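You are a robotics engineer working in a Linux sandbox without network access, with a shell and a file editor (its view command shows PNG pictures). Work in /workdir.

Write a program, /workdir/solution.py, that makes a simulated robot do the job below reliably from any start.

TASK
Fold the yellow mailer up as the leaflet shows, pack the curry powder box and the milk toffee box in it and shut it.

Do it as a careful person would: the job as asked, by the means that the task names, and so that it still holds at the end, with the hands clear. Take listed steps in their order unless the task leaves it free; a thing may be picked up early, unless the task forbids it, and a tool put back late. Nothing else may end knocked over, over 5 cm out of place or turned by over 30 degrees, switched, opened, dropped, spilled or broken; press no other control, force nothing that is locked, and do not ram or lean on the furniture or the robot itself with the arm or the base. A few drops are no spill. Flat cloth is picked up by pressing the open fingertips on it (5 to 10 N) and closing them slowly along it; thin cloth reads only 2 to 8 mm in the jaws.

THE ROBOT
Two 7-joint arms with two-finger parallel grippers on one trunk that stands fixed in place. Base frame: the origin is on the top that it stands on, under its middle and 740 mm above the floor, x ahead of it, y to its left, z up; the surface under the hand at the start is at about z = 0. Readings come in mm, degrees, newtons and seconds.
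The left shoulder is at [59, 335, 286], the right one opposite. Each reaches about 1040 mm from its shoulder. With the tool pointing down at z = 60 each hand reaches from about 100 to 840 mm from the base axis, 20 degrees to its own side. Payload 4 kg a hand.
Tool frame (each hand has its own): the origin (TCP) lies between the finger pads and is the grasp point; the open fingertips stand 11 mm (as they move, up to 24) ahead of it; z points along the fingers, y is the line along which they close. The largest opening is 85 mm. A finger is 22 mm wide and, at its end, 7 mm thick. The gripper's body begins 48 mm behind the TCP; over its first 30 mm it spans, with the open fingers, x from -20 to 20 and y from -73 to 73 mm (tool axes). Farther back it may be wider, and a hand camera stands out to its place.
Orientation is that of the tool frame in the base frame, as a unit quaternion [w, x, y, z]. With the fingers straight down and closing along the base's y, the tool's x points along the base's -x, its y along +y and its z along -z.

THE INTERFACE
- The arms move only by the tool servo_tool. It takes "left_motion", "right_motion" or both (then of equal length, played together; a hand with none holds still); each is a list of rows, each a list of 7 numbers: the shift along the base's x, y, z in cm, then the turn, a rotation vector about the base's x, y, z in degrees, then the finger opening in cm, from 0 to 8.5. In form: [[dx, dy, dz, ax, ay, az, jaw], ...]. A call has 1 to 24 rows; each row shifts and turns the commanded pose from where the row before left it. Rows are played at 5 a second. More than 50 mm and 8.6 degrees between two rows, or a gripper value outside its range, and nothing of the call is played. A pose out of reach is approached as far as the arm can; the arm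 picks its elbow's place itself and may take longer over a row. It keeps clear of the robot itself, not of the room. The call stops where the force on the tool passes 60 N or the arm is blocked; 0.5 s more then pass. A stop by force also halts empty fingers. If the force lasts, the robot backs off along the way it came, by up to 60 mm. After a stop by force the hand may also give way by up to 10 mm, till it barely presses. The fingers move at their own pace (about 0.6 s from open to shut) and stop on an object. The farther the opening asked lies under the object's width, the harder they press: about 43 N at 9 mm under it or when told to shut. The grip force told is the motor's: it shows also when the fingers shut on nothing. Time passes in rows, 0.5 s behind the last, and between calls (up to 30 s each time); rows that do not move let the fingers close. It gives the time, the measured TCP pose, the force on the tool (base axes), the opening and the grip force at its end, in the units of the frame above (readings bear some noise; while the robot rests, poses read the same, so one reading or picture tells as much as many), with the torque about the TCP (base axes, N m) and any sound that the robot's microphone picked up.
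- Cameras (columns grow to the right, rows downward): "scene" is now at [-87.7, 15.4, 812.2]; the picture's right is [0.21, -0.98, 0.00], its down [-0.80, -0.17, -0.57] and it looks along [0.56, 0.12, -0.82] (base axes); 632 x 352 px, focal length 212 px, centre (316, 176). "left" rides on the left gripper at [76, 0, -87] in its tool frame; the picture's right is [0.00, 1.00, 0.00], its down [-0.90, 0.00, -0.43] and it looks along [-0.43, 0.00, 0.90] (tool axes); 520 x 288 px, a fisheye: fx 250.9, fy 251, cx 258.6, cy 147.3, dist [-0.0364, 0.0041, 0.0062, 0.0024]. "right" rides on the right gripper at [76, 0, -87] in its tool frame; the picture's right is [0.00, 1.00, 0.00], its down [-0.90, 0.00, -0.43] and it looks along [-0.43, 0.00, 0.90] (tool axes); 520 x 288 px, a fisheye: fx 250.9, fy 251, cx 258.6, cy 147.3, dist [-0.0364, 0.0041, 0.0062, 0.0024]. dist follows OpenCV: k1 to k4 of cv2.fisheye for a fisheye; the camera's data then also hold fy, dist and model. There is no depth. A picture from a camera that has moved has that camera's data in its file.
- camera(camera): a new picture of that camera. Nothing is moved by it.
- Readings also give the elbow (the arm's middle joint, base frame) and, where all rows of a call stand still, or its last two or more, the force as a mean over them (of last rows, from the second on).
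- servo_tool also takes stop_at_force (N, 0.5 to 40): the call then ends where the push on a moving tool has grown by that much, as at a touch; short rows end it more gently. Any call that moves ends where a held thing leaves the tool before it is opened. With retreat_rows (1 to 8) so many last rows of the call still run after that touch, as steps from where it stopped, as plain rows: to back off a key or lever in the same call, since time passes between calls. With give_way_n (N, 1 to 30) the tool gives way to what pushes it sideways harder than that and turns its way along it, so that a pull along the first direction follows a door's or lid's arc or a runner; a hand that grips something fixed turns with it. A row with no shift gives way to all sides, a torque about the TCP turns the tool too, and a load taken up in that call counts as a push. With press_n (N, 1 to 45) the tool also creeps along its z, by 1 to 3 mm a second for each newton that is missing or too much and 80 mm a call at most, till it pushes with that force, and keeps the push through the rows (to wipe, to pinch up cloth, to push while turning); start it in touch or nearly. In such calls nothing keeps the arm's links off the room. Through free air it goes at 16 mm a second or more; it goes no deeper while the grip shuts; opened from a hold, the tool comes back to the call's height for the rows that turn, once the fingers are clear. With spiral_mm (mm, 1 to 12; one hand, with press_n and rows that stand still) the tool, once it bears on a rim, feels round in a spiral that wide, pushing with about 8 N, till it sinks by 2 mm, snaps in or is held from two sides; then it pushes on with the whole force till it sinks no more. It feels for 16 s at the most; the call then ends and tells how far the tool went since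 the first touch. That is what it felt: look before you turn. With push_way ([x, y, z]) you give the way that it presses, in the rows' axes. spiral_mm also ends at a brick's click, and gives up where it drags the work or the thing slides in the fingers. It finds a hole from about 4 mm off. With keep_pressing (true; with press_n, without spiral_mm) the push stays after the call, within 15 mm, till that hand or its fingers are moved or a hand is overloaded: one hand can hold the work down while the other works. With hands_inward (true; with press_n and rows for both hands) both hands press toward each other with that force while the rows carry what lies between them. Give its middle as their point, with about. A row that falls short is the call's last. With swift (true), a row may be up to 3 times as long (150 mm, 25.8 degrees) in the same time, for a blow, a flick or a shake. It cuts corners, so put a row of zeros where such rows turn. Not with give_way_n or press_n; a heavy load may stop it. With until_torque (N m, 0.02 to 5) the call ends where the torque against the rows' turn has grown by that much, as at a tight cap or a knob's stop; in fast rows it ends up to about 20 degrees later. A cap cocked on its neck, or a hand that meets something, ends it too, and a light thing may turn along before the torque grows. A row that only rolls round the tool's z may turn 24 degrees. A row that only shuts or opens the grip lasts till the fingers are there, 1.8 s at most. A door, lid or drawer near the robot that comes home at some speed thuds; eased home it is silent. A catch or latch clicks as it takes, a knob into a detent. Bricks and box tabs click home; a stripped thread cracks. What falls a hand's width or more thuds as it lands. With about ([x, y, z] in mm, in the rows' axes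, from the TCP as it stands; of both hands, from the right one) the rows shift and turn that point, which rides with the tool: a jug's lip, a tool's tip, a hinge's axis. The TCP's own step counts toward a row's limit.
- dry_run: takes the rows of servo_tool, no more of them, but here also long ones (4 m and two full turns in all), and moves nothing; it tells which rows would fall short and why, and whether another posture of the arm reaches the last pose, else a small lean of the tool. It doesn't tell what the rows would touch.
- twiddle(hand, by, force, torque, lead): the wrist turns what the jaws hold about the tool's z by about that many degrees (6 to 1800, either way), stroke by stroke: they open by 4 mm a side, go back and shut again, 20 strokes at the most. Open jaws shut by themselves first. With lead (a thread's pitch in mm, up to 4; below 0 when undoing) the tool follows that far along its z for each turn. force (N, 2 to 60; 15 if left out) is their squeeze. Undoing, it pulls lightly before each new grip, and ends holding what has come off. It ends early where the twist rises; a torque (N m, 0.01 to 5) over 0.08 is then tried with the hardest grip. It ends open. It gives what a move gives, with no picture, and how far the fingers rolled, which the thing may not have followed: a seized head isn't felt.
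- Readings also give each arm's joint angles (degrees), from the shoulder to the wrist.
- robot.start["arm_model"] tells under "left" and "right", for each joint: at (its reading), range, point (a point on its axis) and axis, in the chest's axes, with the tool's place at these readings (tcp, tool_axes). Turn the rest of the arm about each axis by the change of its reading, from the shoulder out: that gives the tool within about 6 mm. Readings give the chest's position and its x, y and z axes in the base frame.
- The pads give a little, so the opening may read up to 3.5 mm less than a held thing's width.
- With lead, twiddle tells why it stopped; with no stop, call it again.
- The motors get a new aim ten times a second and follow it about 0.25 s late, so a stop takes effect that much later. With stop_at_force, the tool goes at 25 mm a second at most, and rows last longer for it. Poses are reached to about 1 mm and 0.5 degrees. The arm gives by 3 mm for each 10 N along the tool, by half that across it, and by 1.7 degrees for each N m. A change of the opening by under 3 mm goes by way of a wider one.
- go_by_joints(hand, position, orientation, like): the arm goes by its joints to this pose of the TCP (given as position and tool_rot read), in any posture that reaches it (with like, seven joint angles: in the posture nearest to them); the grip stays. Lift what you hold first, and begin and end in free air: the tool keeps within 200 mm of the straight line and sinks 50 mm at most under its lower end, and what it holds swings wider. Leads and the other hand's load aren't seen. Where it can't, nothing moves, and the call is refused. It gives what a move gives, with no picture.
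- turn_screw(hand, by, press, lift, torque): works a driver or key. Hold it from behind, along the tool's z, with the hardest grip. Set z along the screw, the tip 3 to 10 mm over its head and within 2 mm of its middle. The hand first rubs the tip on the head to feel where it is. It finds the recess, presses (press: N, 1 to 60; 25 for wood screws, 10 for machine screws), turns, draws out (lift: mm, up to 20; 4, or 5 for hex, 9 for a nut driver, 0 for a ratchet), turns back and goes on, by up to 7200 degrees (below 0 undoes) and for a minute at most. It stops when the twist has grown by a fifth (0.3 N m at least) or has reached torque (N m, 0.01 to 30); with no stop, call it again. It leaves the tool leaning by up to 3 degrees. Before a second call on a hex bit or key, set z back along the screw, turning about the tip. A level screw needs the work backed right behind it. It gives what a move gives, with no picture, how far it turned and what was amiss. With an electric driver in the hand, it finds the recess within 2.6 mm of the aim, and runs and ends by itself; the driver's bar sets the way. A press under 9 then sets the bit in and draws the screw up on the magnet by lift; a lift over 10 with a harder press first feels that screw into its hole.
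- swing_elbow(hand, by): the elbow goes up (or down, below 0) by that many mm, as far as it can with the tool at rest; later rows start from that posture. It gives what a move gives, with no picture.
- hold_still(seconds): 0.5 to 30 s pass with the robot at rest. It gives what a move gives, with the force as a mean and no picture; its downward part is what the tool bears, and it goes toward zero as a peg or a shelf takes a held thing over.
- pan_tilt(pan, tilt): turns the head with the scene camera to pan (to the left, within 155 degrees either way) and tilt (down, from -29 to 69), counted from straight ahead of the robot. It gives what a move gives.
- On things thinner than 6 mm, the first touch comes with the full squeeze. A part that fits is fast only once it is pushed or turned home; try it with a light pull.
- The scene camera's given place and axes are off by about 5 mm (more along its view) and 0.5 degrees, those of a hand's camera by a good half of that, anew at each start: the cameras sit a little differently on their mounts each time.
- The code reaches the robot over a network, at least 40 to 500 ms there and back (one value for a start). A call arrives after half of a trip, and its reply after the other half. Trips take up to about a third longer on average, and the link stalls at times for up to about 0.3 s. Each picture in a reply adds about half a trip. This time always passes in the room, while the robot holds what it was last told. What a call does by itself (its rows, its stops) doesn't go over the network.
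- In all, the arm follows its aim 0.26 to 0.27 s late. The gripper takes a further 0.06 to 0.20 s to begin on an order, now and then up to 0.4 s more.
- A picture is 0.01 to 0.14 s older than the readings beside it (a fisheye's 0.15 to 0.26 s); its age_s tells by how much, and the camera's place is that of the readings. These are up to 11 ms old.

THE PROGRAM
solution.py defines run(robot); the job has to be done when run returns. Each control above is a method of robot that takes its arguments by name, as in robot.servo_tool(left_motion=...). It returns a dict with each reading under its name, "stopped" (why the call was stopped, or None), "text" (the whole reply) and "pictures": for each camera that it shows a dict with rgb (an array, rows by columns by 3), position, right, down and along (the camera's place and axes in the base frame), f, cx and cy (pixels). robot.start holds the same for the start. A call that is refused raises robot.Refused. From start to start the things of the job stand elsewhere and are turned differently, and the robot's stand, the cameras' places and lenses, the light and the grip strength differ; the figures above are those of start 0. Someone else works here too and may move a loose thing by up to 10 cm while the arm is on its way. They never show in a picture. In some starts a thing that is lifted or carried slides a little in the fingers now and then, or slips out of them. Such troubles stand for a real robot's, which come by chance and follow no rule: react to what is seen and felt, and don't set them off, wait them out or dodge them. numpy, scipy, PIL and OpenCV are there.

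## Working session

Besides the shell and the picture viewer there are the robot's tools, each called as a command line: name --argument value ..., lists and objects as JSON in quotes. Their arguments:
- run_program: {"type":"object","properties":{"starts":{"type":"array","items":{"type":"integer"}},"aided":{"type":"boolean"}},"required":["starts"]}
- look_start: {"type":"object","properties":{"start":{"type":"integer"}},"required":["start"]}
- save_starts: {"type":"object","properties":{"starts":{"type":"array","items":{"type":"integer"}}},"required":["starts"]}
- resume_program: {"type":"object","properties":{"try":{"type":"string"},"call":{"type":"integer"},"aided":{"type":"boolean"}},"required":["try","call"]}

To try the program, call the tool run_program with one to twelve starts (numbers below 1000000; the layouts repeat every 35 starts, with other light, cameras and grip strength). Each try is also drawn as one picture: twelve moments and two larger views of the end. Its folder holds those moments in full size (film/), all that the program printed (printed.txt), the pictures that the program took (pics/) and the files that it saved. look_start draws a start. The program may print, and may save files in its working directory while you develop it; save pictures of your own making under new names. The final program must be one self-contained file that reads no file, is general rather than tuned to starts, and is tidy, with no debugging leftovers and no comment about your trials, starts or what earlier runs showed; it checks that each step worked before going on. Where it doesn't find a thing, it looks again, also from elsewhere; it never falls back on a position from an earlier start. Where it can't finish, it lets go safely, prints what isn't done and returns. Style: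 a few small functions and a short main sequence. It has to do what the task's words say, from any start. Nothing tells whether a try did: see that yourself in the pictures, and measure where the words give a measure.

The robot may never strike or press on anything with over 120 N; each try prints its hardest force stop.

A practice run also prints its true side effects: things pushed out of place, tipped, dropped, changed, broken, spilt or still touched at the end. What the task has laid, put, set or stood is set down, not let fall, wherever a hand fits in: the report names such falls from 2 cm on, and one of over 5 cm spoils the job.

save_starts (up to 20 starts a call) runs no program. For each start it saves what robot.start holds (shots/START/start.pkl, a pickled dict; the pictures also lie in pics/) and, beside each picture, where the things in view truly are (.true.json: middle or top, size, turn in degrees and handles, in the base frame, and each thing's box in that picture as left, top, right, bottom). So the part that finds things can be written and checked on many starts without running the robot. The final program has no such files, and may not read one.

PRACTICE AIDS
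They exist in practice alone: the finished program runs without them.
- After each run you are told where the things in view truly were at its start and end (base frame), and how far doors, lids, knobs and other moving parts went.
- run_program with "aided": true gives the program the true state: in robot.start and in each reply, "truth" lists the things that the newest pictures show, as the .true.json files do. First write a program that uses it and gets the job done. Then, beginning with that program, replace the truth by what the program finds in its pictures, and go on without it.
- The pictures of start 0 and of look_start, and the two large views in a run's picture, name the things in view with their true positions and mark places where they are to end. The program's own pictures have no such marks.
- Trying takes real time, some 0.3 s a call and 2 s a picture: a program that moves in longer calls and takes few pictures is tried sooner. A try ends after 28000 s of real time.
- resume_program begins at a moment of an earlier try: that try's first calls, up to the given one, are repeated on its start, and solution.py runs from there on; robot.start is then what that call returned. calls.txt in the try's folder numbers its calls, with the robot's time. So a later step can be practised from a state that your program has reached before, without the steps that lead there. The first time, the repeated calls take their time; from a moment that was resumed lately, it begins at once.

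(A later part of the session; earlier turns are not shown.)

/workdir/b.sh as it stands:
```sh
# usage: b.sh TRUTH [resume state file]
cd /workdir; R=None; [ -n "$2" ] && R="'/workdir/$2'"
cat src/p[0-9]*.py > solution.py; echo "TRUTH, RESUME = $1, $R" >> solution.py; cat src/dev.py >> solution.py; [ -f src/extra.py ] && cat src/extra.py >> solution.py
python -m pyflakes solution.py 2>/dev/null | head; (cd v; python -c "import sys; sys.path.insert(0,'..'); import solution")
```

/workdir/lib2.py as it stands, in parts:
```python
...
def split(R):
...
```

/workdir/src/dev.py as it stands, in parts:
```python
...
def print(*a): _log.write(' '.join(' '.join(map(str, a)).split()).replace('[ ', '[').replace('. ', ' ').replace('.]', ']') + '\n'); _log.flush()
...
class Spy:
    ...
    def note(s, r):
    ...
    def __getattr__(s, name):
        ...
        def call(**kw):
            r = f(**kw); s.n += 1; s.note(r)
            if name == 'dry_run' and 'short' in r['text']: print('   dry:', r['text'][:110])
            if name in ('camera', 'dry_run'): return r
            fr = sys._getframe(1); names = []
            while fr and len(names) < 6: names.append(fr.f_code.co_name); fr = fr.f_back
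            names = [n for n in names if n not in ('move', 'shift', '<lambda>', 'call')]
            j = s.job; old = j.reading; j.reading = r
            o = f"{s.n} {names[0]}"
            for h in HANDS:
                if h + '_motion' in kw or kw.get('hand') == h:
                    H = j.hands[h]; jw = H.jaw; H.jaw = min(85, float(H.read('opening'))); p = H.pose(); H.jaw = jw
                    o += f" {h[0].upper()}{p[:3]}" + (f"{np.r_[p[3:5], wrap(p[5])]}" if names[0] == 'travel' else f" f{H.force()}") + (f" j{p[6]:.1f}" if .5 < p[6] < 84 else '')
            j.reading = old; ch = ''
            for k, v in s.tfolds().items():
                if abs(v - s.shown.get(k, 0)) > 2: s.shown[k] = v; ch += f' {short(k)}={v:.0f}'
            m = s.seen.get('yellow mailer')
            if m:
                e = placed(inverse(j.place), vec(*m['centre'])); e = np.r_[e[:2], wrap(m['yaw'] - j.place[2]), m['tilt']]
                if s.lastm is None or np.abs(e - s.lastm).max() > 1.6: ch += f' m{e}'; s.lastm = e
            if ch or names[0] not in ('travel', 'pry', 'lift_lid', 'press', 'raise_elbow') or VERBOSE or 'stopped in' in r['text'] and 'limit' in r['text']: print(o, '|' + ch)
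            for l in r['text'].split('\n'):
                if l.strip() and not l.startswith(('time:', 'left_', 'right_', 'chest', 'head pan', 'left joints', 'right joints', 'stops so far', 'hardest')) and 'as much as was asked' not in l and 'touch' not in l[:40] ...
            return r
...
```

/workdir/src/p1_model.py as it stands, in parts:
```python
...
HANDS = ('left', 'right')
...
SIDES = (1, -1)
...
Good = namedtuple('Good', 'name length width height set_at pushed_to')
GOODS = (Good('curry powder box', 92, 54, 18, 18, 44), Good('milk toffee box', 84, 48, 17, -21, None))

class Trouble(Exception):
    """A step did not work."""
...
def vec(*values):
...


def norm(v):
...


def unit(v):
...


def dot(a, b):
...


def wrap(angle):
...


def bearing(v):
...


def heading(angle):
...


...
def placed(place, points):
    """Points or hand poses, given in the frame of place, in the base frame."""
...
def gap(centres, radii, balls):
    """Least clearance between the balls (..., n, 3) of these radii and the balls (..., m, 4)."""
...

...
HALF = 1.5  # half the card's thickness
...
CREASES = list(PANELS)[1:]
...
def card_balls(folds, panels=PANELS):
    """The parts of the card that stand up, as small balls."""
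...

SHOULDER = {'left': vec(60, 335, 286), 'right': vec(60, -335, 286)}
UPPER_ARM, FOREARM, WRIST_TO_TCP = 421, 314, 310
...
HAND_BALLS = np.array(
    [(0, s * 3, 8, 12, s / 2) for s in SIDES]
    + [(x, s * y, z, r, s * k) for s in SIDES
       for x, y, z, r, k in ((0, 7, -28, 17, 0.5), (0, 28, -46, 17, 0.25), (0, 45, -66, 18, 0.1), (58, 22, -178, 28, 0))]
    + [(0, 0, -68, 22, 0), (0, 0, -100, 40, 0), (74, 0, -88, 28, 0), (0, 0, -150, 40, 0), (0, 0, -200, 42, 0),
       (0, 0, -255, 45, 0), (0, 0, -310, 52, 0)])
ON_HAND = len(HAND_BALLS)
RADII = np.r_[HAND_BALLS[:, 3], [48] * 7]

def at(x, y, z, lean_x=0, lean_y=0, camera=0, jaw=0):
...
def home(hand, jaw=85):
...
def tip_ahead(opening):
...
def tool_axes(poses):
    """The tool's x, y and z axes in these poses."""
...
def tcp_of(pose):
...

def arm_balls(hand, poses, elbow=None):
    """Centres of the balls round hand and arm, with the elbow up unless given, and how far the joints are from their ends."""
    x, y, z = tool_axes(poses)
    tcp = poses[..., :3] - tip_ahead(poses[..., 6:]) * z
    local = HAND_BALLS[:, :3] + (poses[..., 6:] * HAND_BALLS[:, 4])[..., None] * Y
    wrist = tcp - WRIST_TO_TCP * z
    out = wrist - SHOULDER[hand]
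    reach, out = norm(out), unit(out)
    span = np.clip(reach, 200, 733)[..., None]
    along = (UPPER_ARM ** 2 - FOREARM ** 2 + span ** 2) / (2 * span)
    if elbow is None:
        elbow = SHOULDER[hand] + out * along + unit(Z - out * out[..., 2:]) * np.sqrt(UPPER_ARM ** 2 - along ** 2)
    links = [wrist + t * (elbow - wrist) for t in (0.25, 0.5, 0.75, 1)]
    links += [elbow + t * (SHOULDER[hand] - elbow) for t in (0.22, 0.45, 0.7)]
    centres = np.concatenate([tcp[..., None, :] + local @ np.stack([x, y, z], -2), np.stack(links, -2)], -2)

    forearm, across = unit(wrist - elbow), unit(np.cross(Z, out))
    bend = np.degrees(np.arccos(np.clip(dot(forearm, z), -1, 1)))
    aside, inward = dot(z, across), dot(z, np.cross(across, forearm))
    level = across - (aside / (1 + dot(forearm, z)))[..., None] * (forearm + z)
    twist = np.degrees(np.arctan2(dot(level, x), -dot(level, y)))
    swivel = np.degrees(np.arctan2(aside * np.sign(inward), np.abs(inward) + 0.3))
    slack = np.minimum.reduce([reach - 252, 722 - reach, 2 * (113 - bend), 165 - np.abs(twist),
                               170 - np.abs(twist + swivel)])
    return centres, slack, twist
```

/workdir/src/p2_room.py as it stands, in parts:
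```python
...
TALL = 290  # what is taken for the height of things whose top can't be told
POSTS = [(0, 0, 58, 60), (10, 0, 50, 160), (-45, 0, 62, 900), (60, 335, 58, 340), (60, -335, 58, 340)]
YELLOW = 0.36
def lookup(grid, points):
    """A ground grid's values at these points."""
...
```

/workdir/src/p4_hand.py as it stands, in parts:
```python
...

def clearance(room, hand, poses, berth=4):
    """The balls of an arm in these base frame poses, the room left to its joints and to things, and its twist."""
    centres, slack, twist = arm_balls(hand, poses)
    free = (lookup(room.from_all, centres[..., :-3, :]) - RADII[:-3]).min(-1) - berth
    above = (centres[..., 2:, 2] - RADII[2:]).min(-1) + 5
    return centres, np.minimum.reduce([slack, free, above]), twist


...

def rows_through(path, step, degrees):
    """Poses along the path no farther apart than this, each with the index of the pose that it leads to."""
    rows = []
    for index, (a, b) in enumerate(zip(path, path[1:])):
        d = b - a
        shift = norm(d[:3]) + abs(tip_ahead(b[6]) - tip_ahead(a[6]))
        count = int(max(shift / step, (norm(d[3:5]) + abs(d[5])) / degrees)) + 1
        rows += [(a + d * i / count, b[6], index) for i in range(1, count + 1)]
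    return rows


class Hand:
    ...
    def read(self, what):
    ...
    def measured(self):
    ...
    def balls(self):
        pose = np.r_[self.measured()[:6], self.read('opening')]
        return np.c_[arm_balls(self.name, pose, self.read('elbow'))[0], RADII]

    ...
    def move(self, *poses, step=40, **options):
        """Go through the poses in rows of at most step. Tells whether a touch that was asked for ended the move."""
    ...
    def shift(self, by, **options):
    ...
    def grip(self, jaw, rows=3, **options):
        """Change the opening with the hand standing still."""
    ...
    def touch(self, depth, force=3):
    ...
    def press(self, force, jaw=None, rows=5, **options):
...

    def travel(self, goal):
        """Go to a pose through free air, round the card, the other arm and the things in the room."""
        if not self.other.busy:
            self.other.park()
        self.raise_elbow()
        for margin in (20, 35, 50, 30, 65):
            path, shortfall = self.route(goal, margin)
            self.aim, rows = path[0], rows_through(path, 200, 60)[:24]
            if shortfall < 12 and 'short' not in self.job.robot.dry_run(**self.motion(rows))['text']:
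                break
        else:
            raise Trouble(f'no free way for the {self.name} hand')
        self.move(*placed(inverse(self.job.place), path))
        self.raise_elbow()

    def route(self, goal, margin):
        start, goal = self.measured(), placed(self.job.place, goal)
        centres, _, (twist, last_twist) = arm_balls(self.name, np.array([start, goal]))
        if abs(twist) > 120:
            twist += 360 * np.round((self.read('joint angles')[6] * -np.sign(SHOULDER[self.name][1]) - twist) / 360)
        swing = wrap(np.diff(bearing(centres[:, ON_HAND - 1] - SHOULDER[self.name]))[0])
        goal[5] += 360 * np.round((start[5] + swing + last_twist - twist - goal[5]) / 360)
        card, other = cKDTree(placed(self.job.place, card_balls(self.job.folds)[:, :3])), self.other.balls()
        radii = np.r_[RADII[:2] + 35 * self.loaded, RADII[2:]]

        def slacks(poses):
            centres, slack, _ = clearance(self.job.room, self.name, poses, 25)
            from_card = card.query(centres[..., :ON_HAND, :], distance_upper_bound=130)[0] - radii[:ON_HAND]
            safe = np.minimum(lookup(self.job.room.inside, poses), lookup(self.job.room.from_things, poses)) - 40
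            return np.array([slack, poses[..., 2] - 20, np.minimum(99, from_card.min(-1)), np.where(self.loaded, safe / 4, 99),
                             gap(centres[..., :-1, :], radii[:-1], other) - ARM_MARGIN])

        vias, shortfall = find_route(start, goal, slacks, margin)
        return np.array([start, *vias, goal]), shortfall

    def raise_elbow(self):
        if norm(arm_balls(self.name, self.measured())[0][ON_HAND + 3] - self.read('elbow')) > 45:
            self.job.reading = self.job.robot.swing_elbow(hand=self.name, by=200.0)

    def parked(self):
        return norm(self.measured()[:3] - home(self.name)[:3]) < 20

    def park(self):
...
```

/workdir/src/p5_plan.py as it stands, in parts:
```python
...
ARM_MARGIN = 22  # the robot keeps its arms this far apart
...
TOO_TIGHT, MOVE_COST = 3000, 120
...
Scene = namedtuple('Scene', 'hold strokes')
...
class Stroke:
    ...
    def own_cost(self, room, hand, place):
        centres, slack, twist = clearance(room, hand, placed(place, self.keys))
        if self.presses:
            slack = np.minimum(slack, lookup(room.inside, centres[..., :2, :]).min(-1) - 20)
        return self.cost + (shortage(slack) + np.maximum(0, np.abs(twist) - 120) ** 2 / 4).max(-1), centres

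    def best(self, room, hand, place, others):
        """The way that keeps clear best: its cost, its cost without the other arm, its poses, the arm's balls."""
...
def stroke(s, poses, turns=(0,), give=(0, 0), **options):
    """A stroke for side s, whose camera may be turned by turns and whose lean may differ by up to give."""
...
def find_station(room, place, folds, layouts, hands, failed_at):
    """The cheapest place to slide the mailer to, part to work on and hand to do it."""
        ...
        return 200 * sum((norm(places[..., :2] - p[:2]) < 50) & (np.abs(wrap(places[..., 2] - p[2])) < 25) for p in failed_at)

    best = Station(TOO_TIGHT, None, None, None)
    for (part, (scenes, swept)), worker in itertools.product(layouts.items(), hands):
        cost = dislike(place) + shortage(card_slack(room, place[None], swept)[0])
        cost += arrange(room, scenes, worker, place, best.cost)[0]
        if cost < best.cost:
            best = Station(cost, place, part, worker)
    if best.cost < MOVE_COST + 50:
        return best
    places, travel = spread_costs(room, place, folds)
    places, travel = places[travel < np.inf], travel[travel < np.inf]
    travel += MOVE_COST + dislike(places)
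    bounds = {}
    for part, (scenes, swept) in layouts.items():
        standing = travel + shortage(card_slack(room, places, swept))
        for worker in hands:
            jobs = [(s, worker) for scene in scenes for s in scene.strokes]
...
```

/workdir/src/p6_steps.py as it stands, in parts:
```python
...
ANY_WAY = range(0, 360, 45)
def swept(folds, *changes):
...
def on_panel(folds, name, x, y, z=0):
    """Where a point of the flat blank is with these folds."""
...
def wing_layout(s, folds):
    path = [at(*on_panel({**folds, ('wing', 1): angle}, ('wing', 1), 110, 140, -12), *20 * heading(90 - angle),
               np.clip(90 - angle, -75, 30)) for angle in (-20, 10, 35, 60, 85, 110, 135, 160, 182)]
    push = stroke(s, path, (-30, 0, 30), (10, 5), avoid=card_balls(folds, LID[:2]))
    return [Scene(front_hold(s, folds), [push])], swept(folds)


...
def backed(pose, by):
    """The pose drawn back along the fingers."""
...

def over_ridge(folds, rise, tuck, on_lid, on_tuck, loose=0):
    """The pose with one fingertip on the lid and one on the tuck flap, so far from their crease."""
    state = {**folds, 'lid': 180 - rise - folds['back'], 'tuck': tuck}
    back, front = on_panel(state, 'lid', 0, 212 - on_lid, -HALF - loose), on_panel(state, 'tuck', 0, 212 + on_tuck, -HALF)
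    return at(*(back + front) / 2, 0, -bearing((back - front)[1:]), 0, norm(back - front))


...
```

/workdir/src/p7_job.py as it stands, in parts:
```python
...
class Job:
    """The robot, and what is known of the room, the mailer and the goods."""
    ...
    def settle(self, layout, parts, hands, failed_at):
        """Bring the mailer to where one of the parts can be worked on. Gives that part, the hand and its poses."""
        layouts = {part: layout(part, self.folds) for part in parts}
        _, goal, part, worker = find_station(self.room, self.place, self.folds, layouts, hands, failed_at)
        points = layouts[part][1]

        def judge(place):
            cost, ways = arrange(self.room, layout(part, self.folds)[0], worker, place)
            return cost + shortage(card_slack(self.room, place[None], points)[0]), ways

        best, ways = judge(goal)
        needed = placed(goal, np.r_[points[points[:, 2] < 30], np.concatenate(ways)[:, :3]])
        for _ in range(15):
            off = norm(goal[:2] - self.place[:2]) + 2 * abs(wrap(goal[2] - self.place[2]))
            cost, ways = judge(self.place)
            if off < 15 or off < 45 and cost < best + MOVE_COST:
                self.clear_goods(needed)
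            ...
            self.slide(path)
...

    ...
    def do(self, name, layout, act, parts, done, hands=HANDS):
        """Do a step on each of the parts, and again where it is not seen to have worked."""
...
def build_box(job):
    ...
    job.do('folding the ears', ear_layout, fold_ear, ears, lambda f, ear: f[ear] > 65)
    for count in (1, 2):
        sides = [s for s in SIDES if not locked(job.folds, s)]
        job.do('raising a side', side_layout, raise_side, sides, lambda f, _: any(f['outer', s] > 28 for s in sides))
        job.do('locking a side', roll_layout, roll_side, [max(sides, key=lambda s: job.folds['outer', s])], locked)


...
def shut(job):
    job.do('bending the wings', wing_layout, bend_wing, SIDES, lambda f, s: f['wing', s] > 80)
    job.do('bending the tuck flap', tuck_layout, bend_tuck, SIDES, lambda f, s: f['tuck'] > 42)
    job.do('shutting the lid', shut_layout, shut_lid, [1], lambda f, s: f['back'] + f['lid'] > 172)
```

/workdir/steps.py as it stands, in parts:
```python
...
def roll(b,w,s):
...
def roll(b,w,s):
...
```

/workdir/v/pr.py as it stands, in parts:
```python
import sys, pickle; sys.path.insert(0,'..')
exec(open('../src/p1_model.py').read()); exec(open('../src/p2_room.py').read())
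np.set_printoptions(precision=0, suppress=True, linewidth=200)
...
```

run_program --starts '[12]' --aided true

```text
start 12: the program ran to its end; ended at 48 s after 29 calls; force stops 0; side effects: none; picture: runs/075_start12/film.png
truly, at the start (base frame, mm): yellow mailer middle [466.0, 427.0, 2.0], turned -174.0 degrees; curry powder box middle [843.0, 416.0, 9.0], turned 21.0 degrees; yellow mailer inside top [466.0, 423.0, 3.0], turned -174.0 degrees; milk toffee box middle [213.0, 219.0, 9.0], turned -95.0 degrees; leaflet middle [530.0, 46.0, 133.0], turned 180.0 degrees; yellow mailer front wall middle [457.0, 509.0, 2.0], turned to 0.0 degrees (shut 90.0, open 0.0); yellow mailer right front ear middle [350.0, 496.0, 2.0], turned to -0.0 degrees (shut 90.0, open 0.0); yellow mailer right outer wall middle [348.0, 414.0, 2.0], turned to -0.0 degrees (shut 90.0, open 0.0); yellow mailer right wall top middle [314.0, 411.0, 2.0], turned to -0.0 degrees (shut 90.0, open 0.0); yellow mailer back wall middle [475.0, 346.0, 2.0], turned to -0.0 degrees (shut 90.0, open 0.0); yellow mailer right back ear middle [368.0, 336.0, 2.0], turned to 0.0 degrees (shut 90.0, open 0.0); yellow mailer right inner wall middle [281.0, 407.0, 2.0], turned to -0.0 degrees (shut 90.0, open 0.0); yellow mailer left front ear middle [564.0, 519.0, 2.0], turned to -0.0 degrees (shut 90.0, open 0.0); yellow mailer left outer wall middle [584.0, 440.0, 2.0], turned to -0.0 degrees (shut 90.0, open 0.0); yellow mailer left back ear middle [581.0, 359.0, 2.0], turned to 0.0 degrees (shut 90.0, open 0.0); yellow mailer left wall top middle [618.0, 444.0, 2.0], turned to -0.0 degrees (shut 90.0, open 0.0)
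truly, at the end (base frame, mm): yellow mailer middle [466.0, 427.0, 2.0], turned -174.0 degrees; curry powder box middle [843.0, 416.0, 9.0], turned 21.0 degrees; yellow mailer inside top [466.0, 423.0, 3.0], turned -174.0 degrees; milk toffee box middle [162.0, 166.0, 9.0], turned -92.0 degrees; yellow mailer left lid wing middle [582.0, 277.0, 2.0], turned to 0.0 degrees (shut 90.0, open 0.0); yellow mailer lid middle [483.0, 266.0, 2.0], turned to -0.0 degrees (shut 90.0, open 0.0); yellow mailer left back ear middle [581.0, 359.0, 2.0], turned to 0.0 degrees (shut 90.0, open 0.0); yellow mailer right lid wing middle [385.0, 255.0, 2.0], turned to 0.0 degrees (shut 90.0, open 0.0); yellow mailer tuck flap middle [492.0, 190.0, 2.0], turned to -0.0 degrees (shut 90.0, open 0.0); yellow mailer back wall middle [475.0, 346.0, 2.0], turned to -0.0 degrees (shut 90.0, open 0.0); yellow mailer right back ear middle [368.0, 336.0, 2.0], turned to 0.0 degrees (shut 90.0, open 0.0); yellow mailer left outer wall middle [584.0, 440.0, 2.0], turned to -0.0 degrees (shut 90.0, open 0.0); leaflet middle [530.0, 46.0, 133.0], turned 180.0 degrees; yellow mailer left wall top middle [618.0, 444.0, 2.0], turned to -0.0 degrees (shut 90.0, open 0.0); yellow mailer right inner wall middle [281.0, 407.0, 2.0], turned to -0.0 degrees (shut 90.0, open 0.0); yellow mailer left inner wall middle [651.0, 447.0, 2.0], turned to -0.0 degrees (shut 90.0, open 0.0)
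truly, parts that move: yellow mailer front wall turns from 90 (shut) to 0 (open) degrees: 0 at the start, 0 to 0 on the way, 0 at the end; yellow mailer right front ear turns from 90 (shut) to 0 (open) degrees: -0 at the start, -0 to -0 on the way, -0 at the end; yellow mailer right outer wall turns from 90 (shut) to 0 (open) degrees: -0 at the start, -0 to -0 on the way, -0 at the end; yellow mailer right wall top turns from 90 (shut) to 0 (open) degrees: -0 at the start, -0 to -0 on the way, -0 at the end; yellow mailer back wall turns from 90 (shut) to 0 (open) degrees: -0 at the start, -0 to -0 on the way, -0 at the end; yellow mailer right back ear turns from 90 (shut) to 0 (open) degrees: 0 at the start, 0 to 0 on the way, 0 at the end; yellow mailer right inner wall turns from 90 (shut) to 0 (open) degrees: -0 at the start, -0 to -0 on the way, -0 at the end; yellow mailer left front ear turns from 90 (shut) to 0 (open) degrees: -0 at the start, -0 to -0 on the way, -0 at the end
```

```bash
cd /workdir; grep -v "^[0-9]" runs/075_start12/log.txt | cut -c1-220
```

```text
route [[150 -681 334 0 0 -75 85] [150 -681 334 0 0 -75 85] [251 183 240 -1 3 104 0] [251 183 32 -1 3 104 0]] 0.0
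[150 -681 334 0 0 -75 85] elb [131 -372 700] model [72 -381 704] tw 0 J [-23 10 64 93 -9 82 13] gap 597 23 23
[160 -593 325 -0 0 -57 76] elb [-5 -328 702] model [47 -302 706] tw 12 J [-9 -10 52 106 8 80 2] gap 584 23 23
[171 -508 315 0 0 -39 68] elb [-79 -322 682] model [2 -246 693] tw 18 J [-6 -20 35 115 12 82 -2] gap 583 23 23
[181 -423 306 -0 1 -21 60] elb [-123 -333 665] model [-77 -241 673] tw 14 J [-0 -26 19 121 9 84 -5] gap 588 23 23
[187 -336 297 -0 1 -3 51] elb [-126 -355 665] model [-124 -345 664] tw -5 J [6 -26 3 123 3 83 -8] gap 576 8 23
[202 -249 289 0 2 14 42] elb [-79 -367 682] model [-53 -411 685] tw -19 J [13 -20 -12 120 -2 80 -10] gap 493 8 23
[212 -162 277 -1 1 32 34] elb [-8 -361 699] model [18 -386 702] tw -17 J [20 -10 -24 116 -3 74 -11] gap 415 9 23
[221 -78 268 -0 2 50 26] elb [81 -329 704] model [69 -320 707] tw -8 J [28 3 -32 107 3 72 -11] gap 324 9 23
[230 10 258 -1 3 68 17] elb [157 -266 691] model [102 -244 695] tw 4 J [36 17 -37 95 12 74 -8] gap 237 9 23
[240 97 249 -0 3 86 8] elb [210 -194 655] model [126 -169 667] tw 19 J [44 29 -38 80 19 79 3] gap 162 9 23
[251 182 243 -1 3 104 0] elb [234 -113 604] model [144 -95 622] tw 34 J [52 42 -39 62 26 87 17] gap 103 9 23
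[250 183 168 -1 3 104 0] elb [247 -103 588] model [149 -79 608] tw 35 J [52 45 -38 70 27 76 15] gap 105 9 23
[251 184 103 -1 3 104 0] elb [257 -85 569] model [157 -59 589] tw 34 J [52 49 -36 76 30 68 13] gap 132 16 23
[251 183 33 -1 3 104 0] elb [266 -66 538] model [165 -34 561] tw 34 J [53 54 -33 79 32 59 10] gap 135 16 23
R [250 183 33 -1 3 104 0] elb [189 -40 561] model [165 -34 561] tw 34 J [67 49 -6 80 7 54 28] gap 135 16 23
L [355 259 200 6 17 14 85] elb [141 346 700] model [143 339 699] tw 19 J [-8 11 -4 117 -18 61 0] gap 65 6 5
route [[355 259 200 6 17 14 85] [383 260 188 9 16 27 85] [513 268 129 20 12 90 55] [542 270 116 22 12 103 55]] -30.809524536132812
[382 260 187 9 16 27 85] elb [183 347 688] model [185 340 688] tw 33 J [-4 17 -2 111 -17 62 -15] gap 80 6 5
[415 262 173 11 15 43 78] elb [231 338 669] model [230 340 671] tw 49 J [-1 24 2 104 -17 66 -31] gap 96 23 16
[448 264 159 14 14 58 70] elb [270 326 651] model [272 338 650] tw 65 J [2 30 6 96 -17 70 -47] gap 84 23 16
[482 266 144 17 13 74 62] elb [313 317 619] model [314 338 622] tw 81 J [5 37 10 87 -19 76 -62] gap 70 22 16
[513 269 129 19 12 90 55] elb [350 299 591] model [350 336 591] tw 97 J [7 44 14 77 -20 82 -78] gap 48 22 16
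[542 269 115 22 12 103 55] elb [384 292 549] model [384 335 555] tw 111 J [8 51 18 67 -23 88 -91] gap 30 22 16
```

```bash
cd /workdir; cat > src/extra.py <<'E'
def posture(hand, pose):
    c = arm_balls(hand, pose)[0]; wrist, elbow = c[ON_HAND - 1], c[ON_HAND + 3]; S = SHOULDER[hand]
    q1 = bearing(wrist - S); pitch = lambda v: np.degrees(np.arctan2(v[:2] @ heading(q1), v[2]))
    q2, q24 = pitch(elbow - S), pitch(wrist - elbow); x, y, z = tool_axes(pose)
    q5, q6, q7 = (Rotation.from_euler('ZY', [q1, q24], degrees=True).inv() * Rotation.from_matrix(np.stack([-x, -y, z], -1))).as_euler('ZYZ', degrees=True)
    s = -np.sign(S[1]); return vec(s * q1, q2, 0, q24 - q2, -s * q5, q6, -s * q7)
def run(robot):
    job = Job(robot)
    def go(h, pose):
        tcp, R = tcp_of(pose); q = np.roll(Rotation.from_matrix(R).as_quat(), 1); like = posture(h, pose); H = job.hands[h]; t0 = job.reading['time']; J0 = H.read('joint angles'); r0 = time.time()
        try: job.reading = r = robot.go_by_joints(hand=h, position=tcp.tolist(), orientation=q.tolist(), like=like.tolist())
        except robot.Refused as e: print('REFUSED', h, pose, e); return
        print(h, pose, f"dt {r['time'] - t0:.1f} real {time.time() - r0:.1f} dJ {np.abs(like - J0).max():.0f} err {norm(H.read('position') - tcp):.1f}", 'like', like, 'J', H.read('joint angles'), 'elb', H.read('elbow') - arm_balls(h, pose)[0][ON_HAND + 3], r['stopped'], [l for l in r['text'].split('\n') if l.strip() and not l.startswith(('time:', 'left_', 'right_', 'chest', 'head pan'))])
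    go('left', home('left')); go('right', home('right'))
    go('right', at(251, 183, 340, -1, 3, 104, 85)); go('right', at(251, 183, 240, -1, 3, 104, 85)); go('right', at(251, 183, 45, -1, 3, 104, 85)); go('right', at(251, 183, 45, -1, 3, 104, 85))
    go('left', at(355, 400, 300, 6, 17, 14, 85)); go('left', at(355, 259, 200, 6, 17, 14, 85)); go('left', at(542, 270, 116, 22, 12, 103, 85))
    go('left', at(542, 400, 116, 22, 12, -150, 85)); go('left', at(542, 430, 18, 0, 0, -150, 85)); go('left', at(500, 430, 8, 0, 0, -150, 85)); go('left', at(500, 430, 100, 0, 0, -150, 85))
    go('left', at(251, 260, 100, 0, 0, 0, 85))
    go('left', at(250, 400, 100, 0, 0, 0, 85)); go('left', at(250, 200, 340, 0, 0, 0, 85))
    go('left', at(-150, 500, 335, 0, 0, 150, 85)); go('left', home('left'))
E
./b.sh True
```

```text
(no output)
```

run_program --starts '[12]'

```text
start 12: the program ran to its end; ended at 80 s after 18 calls; force stops 0; side effects: none; picture: runs/076_start12/film.png
truly, at the start (base frame, mm): yellow mailer middle [466.0, 427.0, 2.0], turned -174.0 degrees; curry powder box middle [843.0, 416.0, 9.0], turned 21.0 degrees; yellow mailer inside top [466.0, 423.0, 3.0], turned -174.0 degrees; milk toffee box middle [213.0, 219.0, 9.0], turned -95.0 degrees; leaflet middle [530.0, 46.0, 133.0], turned 180.0 degrees; yellow mailer front wall middle [457.0, 509.0, 2.0], turned to 0.0 degrees (shut 90.0, open 0.0); yellow mailer right front ear middle [350.0, 496.0, 2.0], turned to -0.0 degrees (shut 90.0, open 0.0); yellow mailer right outer wall middle [348.0, 414.0, 2.0], turned to -0.0 degrees (shut 90.0, open 0.0); yellow mailer right wall top middle [314.0, 411.0, 2.0], turned to -0.0 degrees (shut 90.0, open 0.0); yellow mailer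 back wall middle [475.0, 346.0, 2.0], turned to -0.0 degrees (shut 90.0, open 0.0); yellow mailer right back ear middle [368.0, 336.0, 2.0], turned to 0.0 degrees (shut 90.0, open 0.0); yellow mailer right inner wall middle [281.0, 407.0, 2.0], turned to -0.0 degrees (shut 90.0, open 0.0); yellow mailer left front ear middle [564.0, 519.0, 2.0], turned to -0.0 degrees (shut 90.0, open 0.0); yellow mailer left outer wall middle [584.0, 440.0, 2.0], turned to -0.0 degrees (shut 90.0, open 0.0); yellow mailer left back ear middle [581.0, 359.0, 2.0], turned to 0.0 degrees (shut 90.0, open 0.0); yellow mailer left wall top middle [618.0, 444.0, 2.0], turned to -0.0 degrees (shut 90.0, open 0.0)
truly, at the end (base frame, mm): yellow mailer middle [466.0, 427.0, 2.0], turned -174.0 degrees; curry powder box middle [843.0, 416.0, 9.0], turned 21.0 degrees; yellow mailer inside top [466.0, 423.0, 3.0], turned -174.0 degrees; milk toffee box middle [213.0, 219.0, 9.0], turned -95.0 degrees; yellow mailer right lid wing middle [385.0, 255.0, 2.0], turned to 0.0 degrees (shut 90.0, open 0.0); yellow mailer right back ear middle [368.0, 336.0, 2.0], turned to 0.0 degrees (shut 90.0, open 0.0); yellow mailer right inner wall middle [281.0, 407.0, 2.0], turned to -0.0 degrees (shut 90.0, open 0.0); yellow mailer right wall top middle [314.0, 411.0, 2.0], turned to -0.0 degrees (shut 90.0, open 0.0); yellow mailer tuck flap middle [492.0, 190.0, 2.0], turned to -0.0 degrees (shut 90.0, open 0.0); yellow mailer lid middle [483.0, 266.0, 2.0], turned to -0.0 degrees (shut 90.0, open 0.0); yellow mailer right outer wall middle [348.0, 414.0, 2.0], turned to -0.0 degrees (shut 90.0, open 0.0); yellow mailer back wall middle [475.0, 346.0, 2.0], turned to -0.0 degrees (shut 90.0, open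 0.0); leaflet middle [530.0, 46.0, 133.0], turned 180.0 degrees; yellow mailer right front ear middle [350.0, 496.0, 2.0], turned to -0.0 degrees (shut 90.0, open 0.0); yellow mailer left lid wing middle [582.0, 277.0, 2.0], turned to 0.0 degrees (shut 90.0, open 0.0); steel barrel middle [-50.0, 360.0, 35.0], turned 180.0 degrees
truly, parts that move: yellow mailer front wall turns from 90 (shut) to 0 (open) degrees: 0 at the start, 0 to 0 on the way, 0 at the end; yellow mailer right front ear turns from 90 (shut) to 0 (open) degrees: -0 at the start, -0 to -0 on the way, -0 at the end; yellow mailer right outer wall turns from 90 (shut) to 0 (open) degrees: -0 at the start, -0 to -0 on the way, -0 at the end; yellow mailer right wall top turns from 90 (shut) to 0 (open) degrees: -0 at the start, -0 to -0 on the way, -0 at the end; yellow mailer back wall turns from 90 (shut) to 0 (open) degrees: -0 at the start, -0 to -0 on the way, -0 at the end; yellow mailer right back ear turns from 90 (shut) to 0 (open) degrees: 0 at the start, 0 to 0 on the way, 0 at the end; yellow mailer right inner wall turns from 90 (shut) to 0 (open) degrees: -0 at the start, -0 to -0 on the way, -0 at the end; yellow mailer left front ear turns from 90 (shut) to 0 (open) degrees: -0 at the start, -0 to -0 on the way, -0 at the end
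```

```bash
cd /workdir; cat runs/076_start12/log.txt | cut -c1-420
```

```text
left [150 680 335 0 0 75 85] dt 9.6 real 2.7 dJ 152 err 0.4 like [-75 6 0 93 -0 81 0] J [-72 7 4 92 -0 81 1] elb [-4 2 -1] None []
right [150 -680 335 0 0 -75 85] dt 7.4 real 2.3 dJ 130 err 0.2 like [-75 6 0 93 -0 81 0] J [-73 7 3 92 -0 81 1] elb [2 3 -1] None []
right [251 183 340 -1 3 104 85] dt 7.3 real 2.2 dJ 144 err 0.4 like [71 37 0 46 2 100 33] J [70 37 -2 47 3 99 33] elb [8 -2 0] None []
right [251 183 240 -1 3 104 85] dt 1.8 real 0.7 dJ 17 err 0.3 like [71 38 0 63 2 82 33] J [69 37 -3 64 4 82 32] elb [12 -4 -1] None []
right [251 183 45 -1 3 104 85] dt 2.3 real 0.7 dJ 27 err 0.4 like [71 49 0 79 2 54 32] J [70 49 -2 80 4 54 31] elb [13 -2 2] None []
right [251 183 45 -1 3 104 85] dt 0.9 real 0.3 dJ 2 err 0.3 like [71 49 0 79 2 54 32] J [70 49 -2 80 4 54 31] elb [13 -1 2] None []
left [355 400 300 6 17 14 85] dt 3.0 real 0.9 dJ 47 err 0.9 like [-26 9 0 99 -13 85 14] J [-27 9 -1 99 -12 85 15] elb [-2 0 -1] None []
left [355 259 200 6 17 14 85] dt 2.2 real 0.8 dJ 25 err 0.6 like [-3 11 0 117 -19 60 -0] J [-4 11 -0 117 -19 61 1] elb [1 1 1] None []
left [542 270 116 22 12 103 85] dt 5.9 real 1.8 dJ 100 err 0.5 like [-0 50 0 68 -12 84 -100] J [0 50 1 68 -12 84 -98] elb [-2 -0 1] None []
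left [542 400 116 22 12 -150 85] dt 14.2 real 4.2 dJ 262 err 0.3 like [-12 52 0 64 -7 88 164] J [-14 52 -3 63 -5 88 163] elb [-3 12 0] None []
left [542 430 18 0 0 -150 85] dt 3.4 real 1.2 dJ 50 err 0.3 like [-11 45 0 97 0 38 161] J [-12 45 -1 97 1 38 161] elb [-3 8 -2] None []
left [500 430 8 0 0 -150 85] dt 1.3 real 0.5 dJ 9 err 0.8 like [-12 43 0 106 0 32 162] J [-14 43 -1 106 2 32 161] elb [-3 7 2] None []
left [500 430 100 0 0 -150 85] dt 1.6 real 0.6 dJ 14 err 0.5 like [-12 33 0 102 0 45 162] J [-14 33 -1 102 1 45 162] elb [-2 8 0] None []
REFUSED left [251 260 100 0 0 0 85] it found no way there; nothing moved
left [250 400 100 0 0 0 85] dt 8.2 real 2.4 dJ 143 err 0.4 like [-19 8 0 145 -0 26 19] J [-21 8 -0 145 -0 26 21] elb [-4 2 2] None []
REFUSED left [250 200 340 0 0 0 85] it found no way there; nothing moved
left [-150 500 335 0 0 150 85] dt 7.0 real 2.0 dJ 121 err 0.8 like [-142 -6 0 105 0 81 -8] J [-132 -6 8 105 1 81 -10] elb [-10 -14 0] None []
left [150 680 335 0 0 75 85] dt 3.7 real 1.2 dJ 57 err 0.6 like [-75 6 0 93 -0 81 0] J [-75 7 1 92 0 81 1] elb [-3 1 -0] None []
```

```bash
cd /workdir; cp -r src src_074; python - <<'E'
s=open('src/p1_model.py').read()
s=s.replace("SHOULDER = {'left': vec(60, 335, 286), 'right': vec(60, -335, 286)}","SHOULDER = {'left': vec(60, 330, 286), 'right': vec(60, -330, 286)}")
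a=s.index("def arm_balls(")
s=s[:a]+'''def balls_on(hand, elbow, wrist, axes, jaw):
    """Centres of the balls round a hand and its arm."""
    local = HAND_BALLS[:, :3] + (jaw * HAND_BALLS[:, 4])[..., None] * Y + WRIST_TO_TCP * Z
    links = [wrist + t * (elbow - wrist) for t in (0.25, 0.5, 0.75, 1)]
    links += [elbow + t * (SHOULDER[hand] - elbow) for t in (0.22, 0.45, 0.7)]
    return np.concatenate([wrist[..., None, :] + local @ axes, np.stack(links, -2)], -2)


def arm_balls(hand, poses):
    """The balls' centres with the elbow up, how far the joints are from their ends, and the twist of the wrist."""
    x, y, z = tool_axes(poses)
    wrist = poses[..., :3] - (WRIST_TO_TCP + tip_ahead(poses[..., 6:])) * z
    out = wrist - SHOULDER[hand]
    reach, out = norm(out), unit(out)
    span = np.clip(reach, 200, 733)[..., None]
    along = (UPPER_ARM ** 2 - FOREARM ** 2 + span ** 2) / (2 * span)
    elbow = SHOULDER[hand] + out * along + unit(Z - out * out[..., 2:]) * np.sqrt(UPPER_ARM ** 2 - along ** 2)
    forearm, across = unit(wrist - elbow), unit(np.cross(Z, out))
    bend = np.degrees(np.arccos(np.clip(dot(forearm, z), -1, 1)))
    aside, inward = dot(z, across), dot(z, np.cross(across, forearm))
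    level = across - (aside / (1 + dot(forearm, z)))[..., None] * (forearm + z)
    roll = np.degrees(np.arctan2(aside, inward))
    twist = wrap(np.degrees(np.arctan2(dot(level, x), -dot(level, y))) + roll)
    slack = np.minimum.reduce([reach - 252, 722 - reach, 2 * (113 - bend), 170 - np.abs(twist), 130 - np.abs(roll)])
    return balls_on(hand, elbow, wrist, np.stack([x, y, z], -2), poses[..., 6:]), slack, twist


def joint_signs(hand):
    return np.where(np.arange(7) % 2, 1, -np.sign(SHOULDER[hand][1]))


def posture(hand, poses):
    """The joint angles that give these poses with the elbow up."""
    centres = arm_balls(hand, poses)[0] - SHOULDER[hand]
    wrist, elbow = centres[:, ON_HAND - 1], centres[:, ON_HAND + 3]
    swing = bearing(wrist)
    upper, fore = (np.degrees(np.arctan2(dot(v[:, :2], heading(swing)), v[:, 2])) for v in (elbow, wrist - elbow))
    tool = Rotation.from_matrix(np.stack(tool_axes(poses), -1) * (-1, -1, 1))
    last = (Rotation.from_euler('ZY', np.c_[swing, fore], degrees=True).inv() * tool).as_euler('ZYZ', degrees=True)
    return np.c_[swing, upper, 0 * swing, (fore - upper) % 360, last * (-1, 1, -1)] * joint_signs(hand)


def limbs(hand, joints):
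    """The elbow, the wrist and the tool's axes at these joint angles."""
    angles = joints.reshape(-1, 7) * joint_signs(hand) * (1, 1, -1, 1, -1, 1, -1)
    upper, fore, last = (Rotation.from_euler('ZYZ'[:b - a], angles[:, a:b], degrees=True).as_matrix()
                         for a, b in ((0, 2), (2, 4), (4, 7)))
    elbow = SHOULDER[hand] + UPPER_ARM * upper[..., 2]
    parts = elbow, elbow + FOREARM * (upper @ fore)[..., 2], np.swapaxes(upper @ fore @ last * (-1, -1, 1), 1, 2)
    return [part.reshape(joints.shape[:-1] + part.shape[1:]) for part in parts]
'''
s=s.replace("RADII = np.r_[HAND_BALLS[:, 3], [48] * 7]","RADII = np.r_[HAND_BALLS[:, 3], 48, 48, 52, 58, 54, 50, 50]\nJOINT_RANGE = vec((-170, -120, -170, 15, -170, -113, -172), (170, 120, 170, 142, 170, 113, 172))")
s=s.replace("GOODS = (Good('curry powder box', 92, 54, 18, 18, 44)","GOODS = (Good('curry powder box', 92, 54, 18, 18, 38)")
open('src/p1_model.py','w').write(s)

s=open('src/p2_room.py').read()
s=s.replace("(60, 335, 58, 340), (60, -335, 58, 340)","(60, 330, 56, 340), (60, -330, 56, 340)")
open('src/p2_room.py','w').write(s)

s=open('src/p4_hand.py').read()
a=s.index("def clearance("); b=s.index("def rows_through")
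s=s[:a]+'''def room_slack(room, centres, berth):
    """The room that an arm's balls have left to the things about and to the table."""
    free = (lookup(room.from_all, centres[..., :-3, :]) - RADII[:-3]).min(-1) - berth
    return np.minimum(free, (centres[..., 2:, 2] - RADII[2:]).min(-1) + 5)


def clearance(room, hand, poses):
    """The balls of an arm in these base frame poses, the room left to its joints and to things, and its twist."""
    centres, slack, twist = arm_balls(hand, poses)
    return centres, np.minimum(slack, room_slack(room, centres, 4)), twist


def find_route(hand, joints, ends, slacks, margin):
    """Four postures that lead from joints, at the first of two poses, to the other, and by how much that is too tight."""
    goal = posture(hand, ends[1:])[0]
    steps = np.sin(np.linspace(0, np.pi / 2, 16))[:, None] ** 2
    jaws = np.repeat([ends[0, 6], ends[:, 6].max(), ends[1, 6]], len(steps))[:, None]

    def judge(vias):
        knots = np.insert(vias, (0, 2), (joints, goal), axis=1)
        legs = np.diff(knots, axis=1)
        way = (knots[:, :3, None] + legs[:, :, None] * steps).reshape(len(vias), -1, 7)
        centres = balls_on(hand, *limbs(hand, way), jaws)
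        tips, slack = centres[..., :2, :].mean(-2), slacks(centres)
        wanted = np.minimum(*[slack[:, :1, i, None] + norm(tips - tips[0, i]) / 4 for i in (0, -1)]).clip(max=margin)
        length = 6 * np.abs(legs).max(-1).sum(-1) + norm(np.diff(tips, axis=1)).sum(-1) / 2
        return knots, (np.maximum(0, wanted - slack) ** 2).sum((0, 2)), length, (wanted.clip(max=0) - slack).max((0, 2))

    lifted = np.repeat(ends[None], 7, 0)
    lifted[..., 2] = np.maximum(lifted[..., 2], vec(0, 45, 110, 170, 240, 310, 380)[:, None])
    lifted = posture(hand, lifted.reshape(-1, 7)).reshape(-1, 2, 7)
    lifted = (joints, goal) + wrap(lifted - (joints, goal))
    vias = np.concatenate([lifted + t * (lifted[:, ::-1] - lifted) for t in (0, 0.15, 0.33)])
    random = np.random.default_rng(margin)
    for spread in (1, 1, 0.7, 0.5, 0.3, 1, 0.6, 0.3, 0.2, 0):
        knots, tight, length, shortfall = judge(vias.clip(*JOINT_RANGE))
        order = np.argsort(tight + length)[:6]
        if tight[order[0]] < 150:
            break
        noise = random.normal(size=(90, 2, 7)) * vec(14, 12, 0, 16, 10, 10, 25) * spread
        noise[..., 5] -= noise[..., 1] + noise[..., 3]
        vias = np.r_[knots[order, 1:3], np.tile(knots[order, 1:3], (15, 1, 1)) + noise]
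    return knots[order[0]], shortfall[order[0]]


'''+s[b:]
s=s.replace("""        pose = np.r_[self.measured()[:6], self.read('opening')]
        return np.c_[arm_balls(self.name, pose, self.read('elbow'))[0], RADII]""","""        tcp, R = tcp_of(self.measured())
        wrist = tcp - WRIST_TO_TCP * R[:, 2]
        return np.c_[balls_on(self.name, self.read('elbow'), wrist, R.T, self.read('opening')), RADII]""")
a=s.index("    def travel("); b=s.index("    def parked(")
s=s[:a]+'''    def travel(self, goal):
        """Go to a pose through free air, round the card, the other arm and the things in the room."""
        if not self.other.busy:
            self.other.park()
        goal = placed(self.job.place, goal)
        for margin in (20, 35, 50, 30, 65):
            postures, shortfall = find_route(self.name, self.read('joint angles'), np.array([self.measured(), goal]),
                                             self.route_slacks(), margin)
            try:
                if shortfall < 12:
                    return self.follow(postures, goal)
            except self.job.robot.Refused:
                continue
        raise Trouble(f'no free way for the {self.name} hand')

    def route_slacks(self):
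        room, other = self.job.room, self.other.balls()
        card = cKDTree(placed(self.job.place, card_balls(self.job.folds)[:, :3]))
        radii = np.r_[RADII[:2] + 35 * self.loaded, RADII[2:]]

        def slacks(centres):
            tips = centres[..., :2, :].mean(-2)
            from_card = card.query(centres[..., :ON_HAND, :], distance_upper_bound=130)[0] - radii[:ON_HAND]
            over_free_table = np.minimum(lookup(room.inside, tips), lookup(room.from_things, tips)) - 40
            return np.array([room_slack(room, centres, 25), tips[..., 2] - 35, from_card.min(-1).clip(max=99),
                             gap(centres[..., :-1, :], radii[:-1], other) - ARM_MARGIN,
                             np.where(self.loaded, over_free_table / 4, 99)])
        return slacks

    def follow(self, postures, goal):
        """Go through the postures in short swings. The fingers open after the first leg or shut before the last."""
        for leg, (start, end) in enumerate(zip(postures, postures[1:])):
            if leg == (1 if goal[6] > self.jaw else 2) and abs(goal[6] - self.jaw) > 1:
                self.grip(goal[6], 1)
            count = int(np.ceil((np.abs(end - start) / (70, 30, 70, 50, 70, 70, 400)).max() - 0.03))
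            for joints in np.linspace(start, end, count + 1)[1:len(postures) * count if leg < 2 else -1]:
                _, wrist, axes = limbs(self.name, joints)
                self.swing(wrist + WRIST_TO_TCP * axes[2], axes.T, joints)
        self.swing(*tcp_of(goal), postures[-1])

    def swing(self, tcp, R, joints):
        self.job.reading = self.job.robot.go_by_joints(
            hand=self.name, position=tcp.tolist(), orientation=np.roll(Rotation.from_matrix(R).as_quat(), 1).tolist(),
            like=joints.tolist())
        self.aim = self.measured()
        if self.job.reading['stopped']:
            raise Trouble(f"the {self.name} arm was {self.job.reading['stopped']}")

'''+s[b:]
s=s.replace("[1:len(postures) * count if leg < 2 else -1]","[1:None if leg < 2 else -1]")
open('src/p4_hand.py','w').write(s)

s=open('src/p6_steps.py').read()
s=s.replace("for angle in (-20, 10, 35, 60, 85, 110, 135, 160, 182)]","for angle in (-20, 10, 35, 60, 85, 110, 135, 155, 168)]")
a=s.index("def over_ridge(")
s=s[:a]+'''def over_ridge(back, rise, tuck, on_lid, on_tuck, loose=0):
    """The pose with one fingertip on the lid and one on the tuck flap, so far from their crease."""
    state = dict.fromkeys(CREASES, 0.0) | {'back': back, 'lid': 180 - rise - back, 'tuck': tuck}
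    rear, front = on_panel(state, 'lid', 0, 212 - on_lid, -HALF - loose), on_panel(state, 'tuck', 0, 212 + on_tuck, -HALF)
    return at(*(rear + front) / 2, 0, -bearing((rear - front)[1:]), 0, norm(rear - front))


# While the lid comes down: its rise, the tuck flap's fold, and how far from their crease the fingers are on each.
SHUTTING = vec((7, 95, 58, 8), (15, 102, 58, 22), (25, 112, 55, 36), (31, 112, 52, 38), (38, 110, 46, 38),
               (50, 98, 36, 39), (65, 86, 24, 40), (78, 76, 14, 42))


def shut_layout(s, folds):
    rise = 180 - folds['back'] - folds['lid']
    tuck, on_lid, on_tuck = (np.interp(rise, SHUTTING[:, 0], column) for column in SHUTTING.T[1:])
    path = [over_ridge(folds['back'], rise, min(tuck, folds['tuck'] + 10), min(on_lid, 30), on_tuck, 8),
            over_ridge(folds['back'], rise, tuck, on_lid, on_tuck)]
    path += [over_ridge(90, *key) for key in SHUTTING[::-1] if key[0] < rise - 3]
    close = stroke(s, [backed(path[0], 45)] + path, (0, 180), (10, 0))
    stop = stroke(s, [at(0, 66, 14, 0, 30)], ANY_WAY, (40, 20), avoid=card_balls(folds))
    return [Scene(stop, [close, stroke(s, [at(0, -25, 80)], ANY_WAY, (20, 20))])], swept(folds)


def shut_lid(job, s, hand, stop, close, press):
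    """With one hand behind the box, bring the lid down with one finger while the other keeps the tuck flap folded."""
    hand.other.travel(stop[0] + at(0, 20, 10))
    hand.other.move(stop[0] - at(0, 3, 0), step=5)
    hand.other.busy = True
    job.look(hand)
    hand.travel(close[0])
    job.folds.update(back=90, lid=90, tuck=88)
    if hand.move(*close[1:], step=8, stop_at_force=15):
        raise Trouble('the lid jammed')
    hand.touch(10, 10)
    hand.grip(hand.jaw, 24)
    hand.shift(20 * Z)
    hand.travel(press[0])
    hand.touch(25, 12)
    hand.grip(0, 24)
    hand.shift(30 * Z)
'''
open('src/p6_steps.py','w').write(s)

s=open('src/p7_job.py').read()
s=s.replace("""        layouts = {part: layout(part, self.folds) for part in parts}
        _, goal, part, worker = find_station(self.room, self.place, self.folds, layouts, hands, failed_at)""","""        layouts = {part: layout(part, self.folds) for part in parts}
        _, goal, part, worker = find_station(self.room, self.place, self.folds, layouts, hands, failed_at)""")
s=s.replace("f['tuck'] > 42","f['tuck'] > 35")
s=s.replace("""        job.do('raising a side', side_layout""","""        if not sides:
            break
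        job.do('raising a side', side_layout""").replace("for count in (1, 2):","for _ in SIDES:")
open('src/p7_job.py','w').write(s)
s=open('src/p5_plan.py').read()
s=s.replace("""    if best.cost < MOVE_COST + 50:
        return best""","""    covered = folds['back'] + folds['lid'] > 115  # the lid keeps a hand from taking the front wall
    if best.cost < MOVE_COST + 50 or covered and best.place is not None:
        return best
    if covered:
        raise Trouble('there is no room for the hands')""")
s=s.replace("np.maximum(0, np.abs(twist) - 120) ** 2 / 4","np.maximum(0, np.abs(twist) - 125) ** 2 / 4")
open('src/p5_plan.py','w').write(s)
s=open('src/dev.py').read()
s=s.replace("r = f(**kw); s.n += 1; s.note(r)","""try: r = f(**kw)
            except s.r.Refused as e: print('   refused', name, str(e)[:80]); raise
            s.n += 1; s.note(r)""")
s=s.replace("if n not in ('move', 'shift', '<lambda>', 'call')]","if n not in ('move', 'shift', '<lambda>', 'call', 'swing', 'follow')]").replace("len(names) < 6","len(names) < 8")
open('src/dev.py','w').write(s)
E
cat > v/tk.py <<'E'
import sys; sys.path.insert(0,'..')
from solution import *
import builtins, time
P=builtins.print
rng=np.random.default_rng(0)
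for h in HANDS:
    poses=np.array([at(rng.uniform(200,600),rng.uniform(-100,500)*np.sign(SHOULDER[h][1]),rng.uniform(0,300),*rng.uniform(-30,30,2),rng.uniform(-180,180),rng.uniform(0,85)) for _ in range(300)])
    c,sl,tw=arm_balls(h,poses); ok=sl>0; q=posture(h,poses); c2=balls_on(h,*limbs(h,q),poses[:,6:])
    P(h,ok.mean(),np.abs(c-c2)[ok].max(), np.abs(wrap(tw-(q*joint_signs(h))[:,6]))[ok].max(), np.abs(wrap(tw-(q*joint_signs(h))[:,6]))[ok].mean())
P(limbs('right',vec(20.5, 30.6, 61.0, 76.7, -26.5, 87.5, -142.1)), limbs('left',vec(-11.6, 10.2, 27.3, 89.5, -4.7, 81.4, -140.7)))
E
echo "FAILS = 3" > src/extra.py; ./b.sh True; cd v; python tk.py
```

```text
left 0.8433333333333334 5.236279321252368e-07 1.433789975635591e-09 1.860027880510366e-10
right 0.8166666666666667 5.238402991381008e-07 1.1328609161864733e-09 1.8148920371087876e-10
[array([ 261., -255.,  648.]), array([ 508., -448.,  635.]), array([[-1.,  0., -0.],
       [ 0.,  1., -0.],
       [ 0., -0., -1.]])] [array([133., 345., 700.]), array([374., 541., 654.]), array([[-1.,  0., -0.],
       [ 0.,  1.,  0.],
       [ 0.,  0., -1.]])]
```

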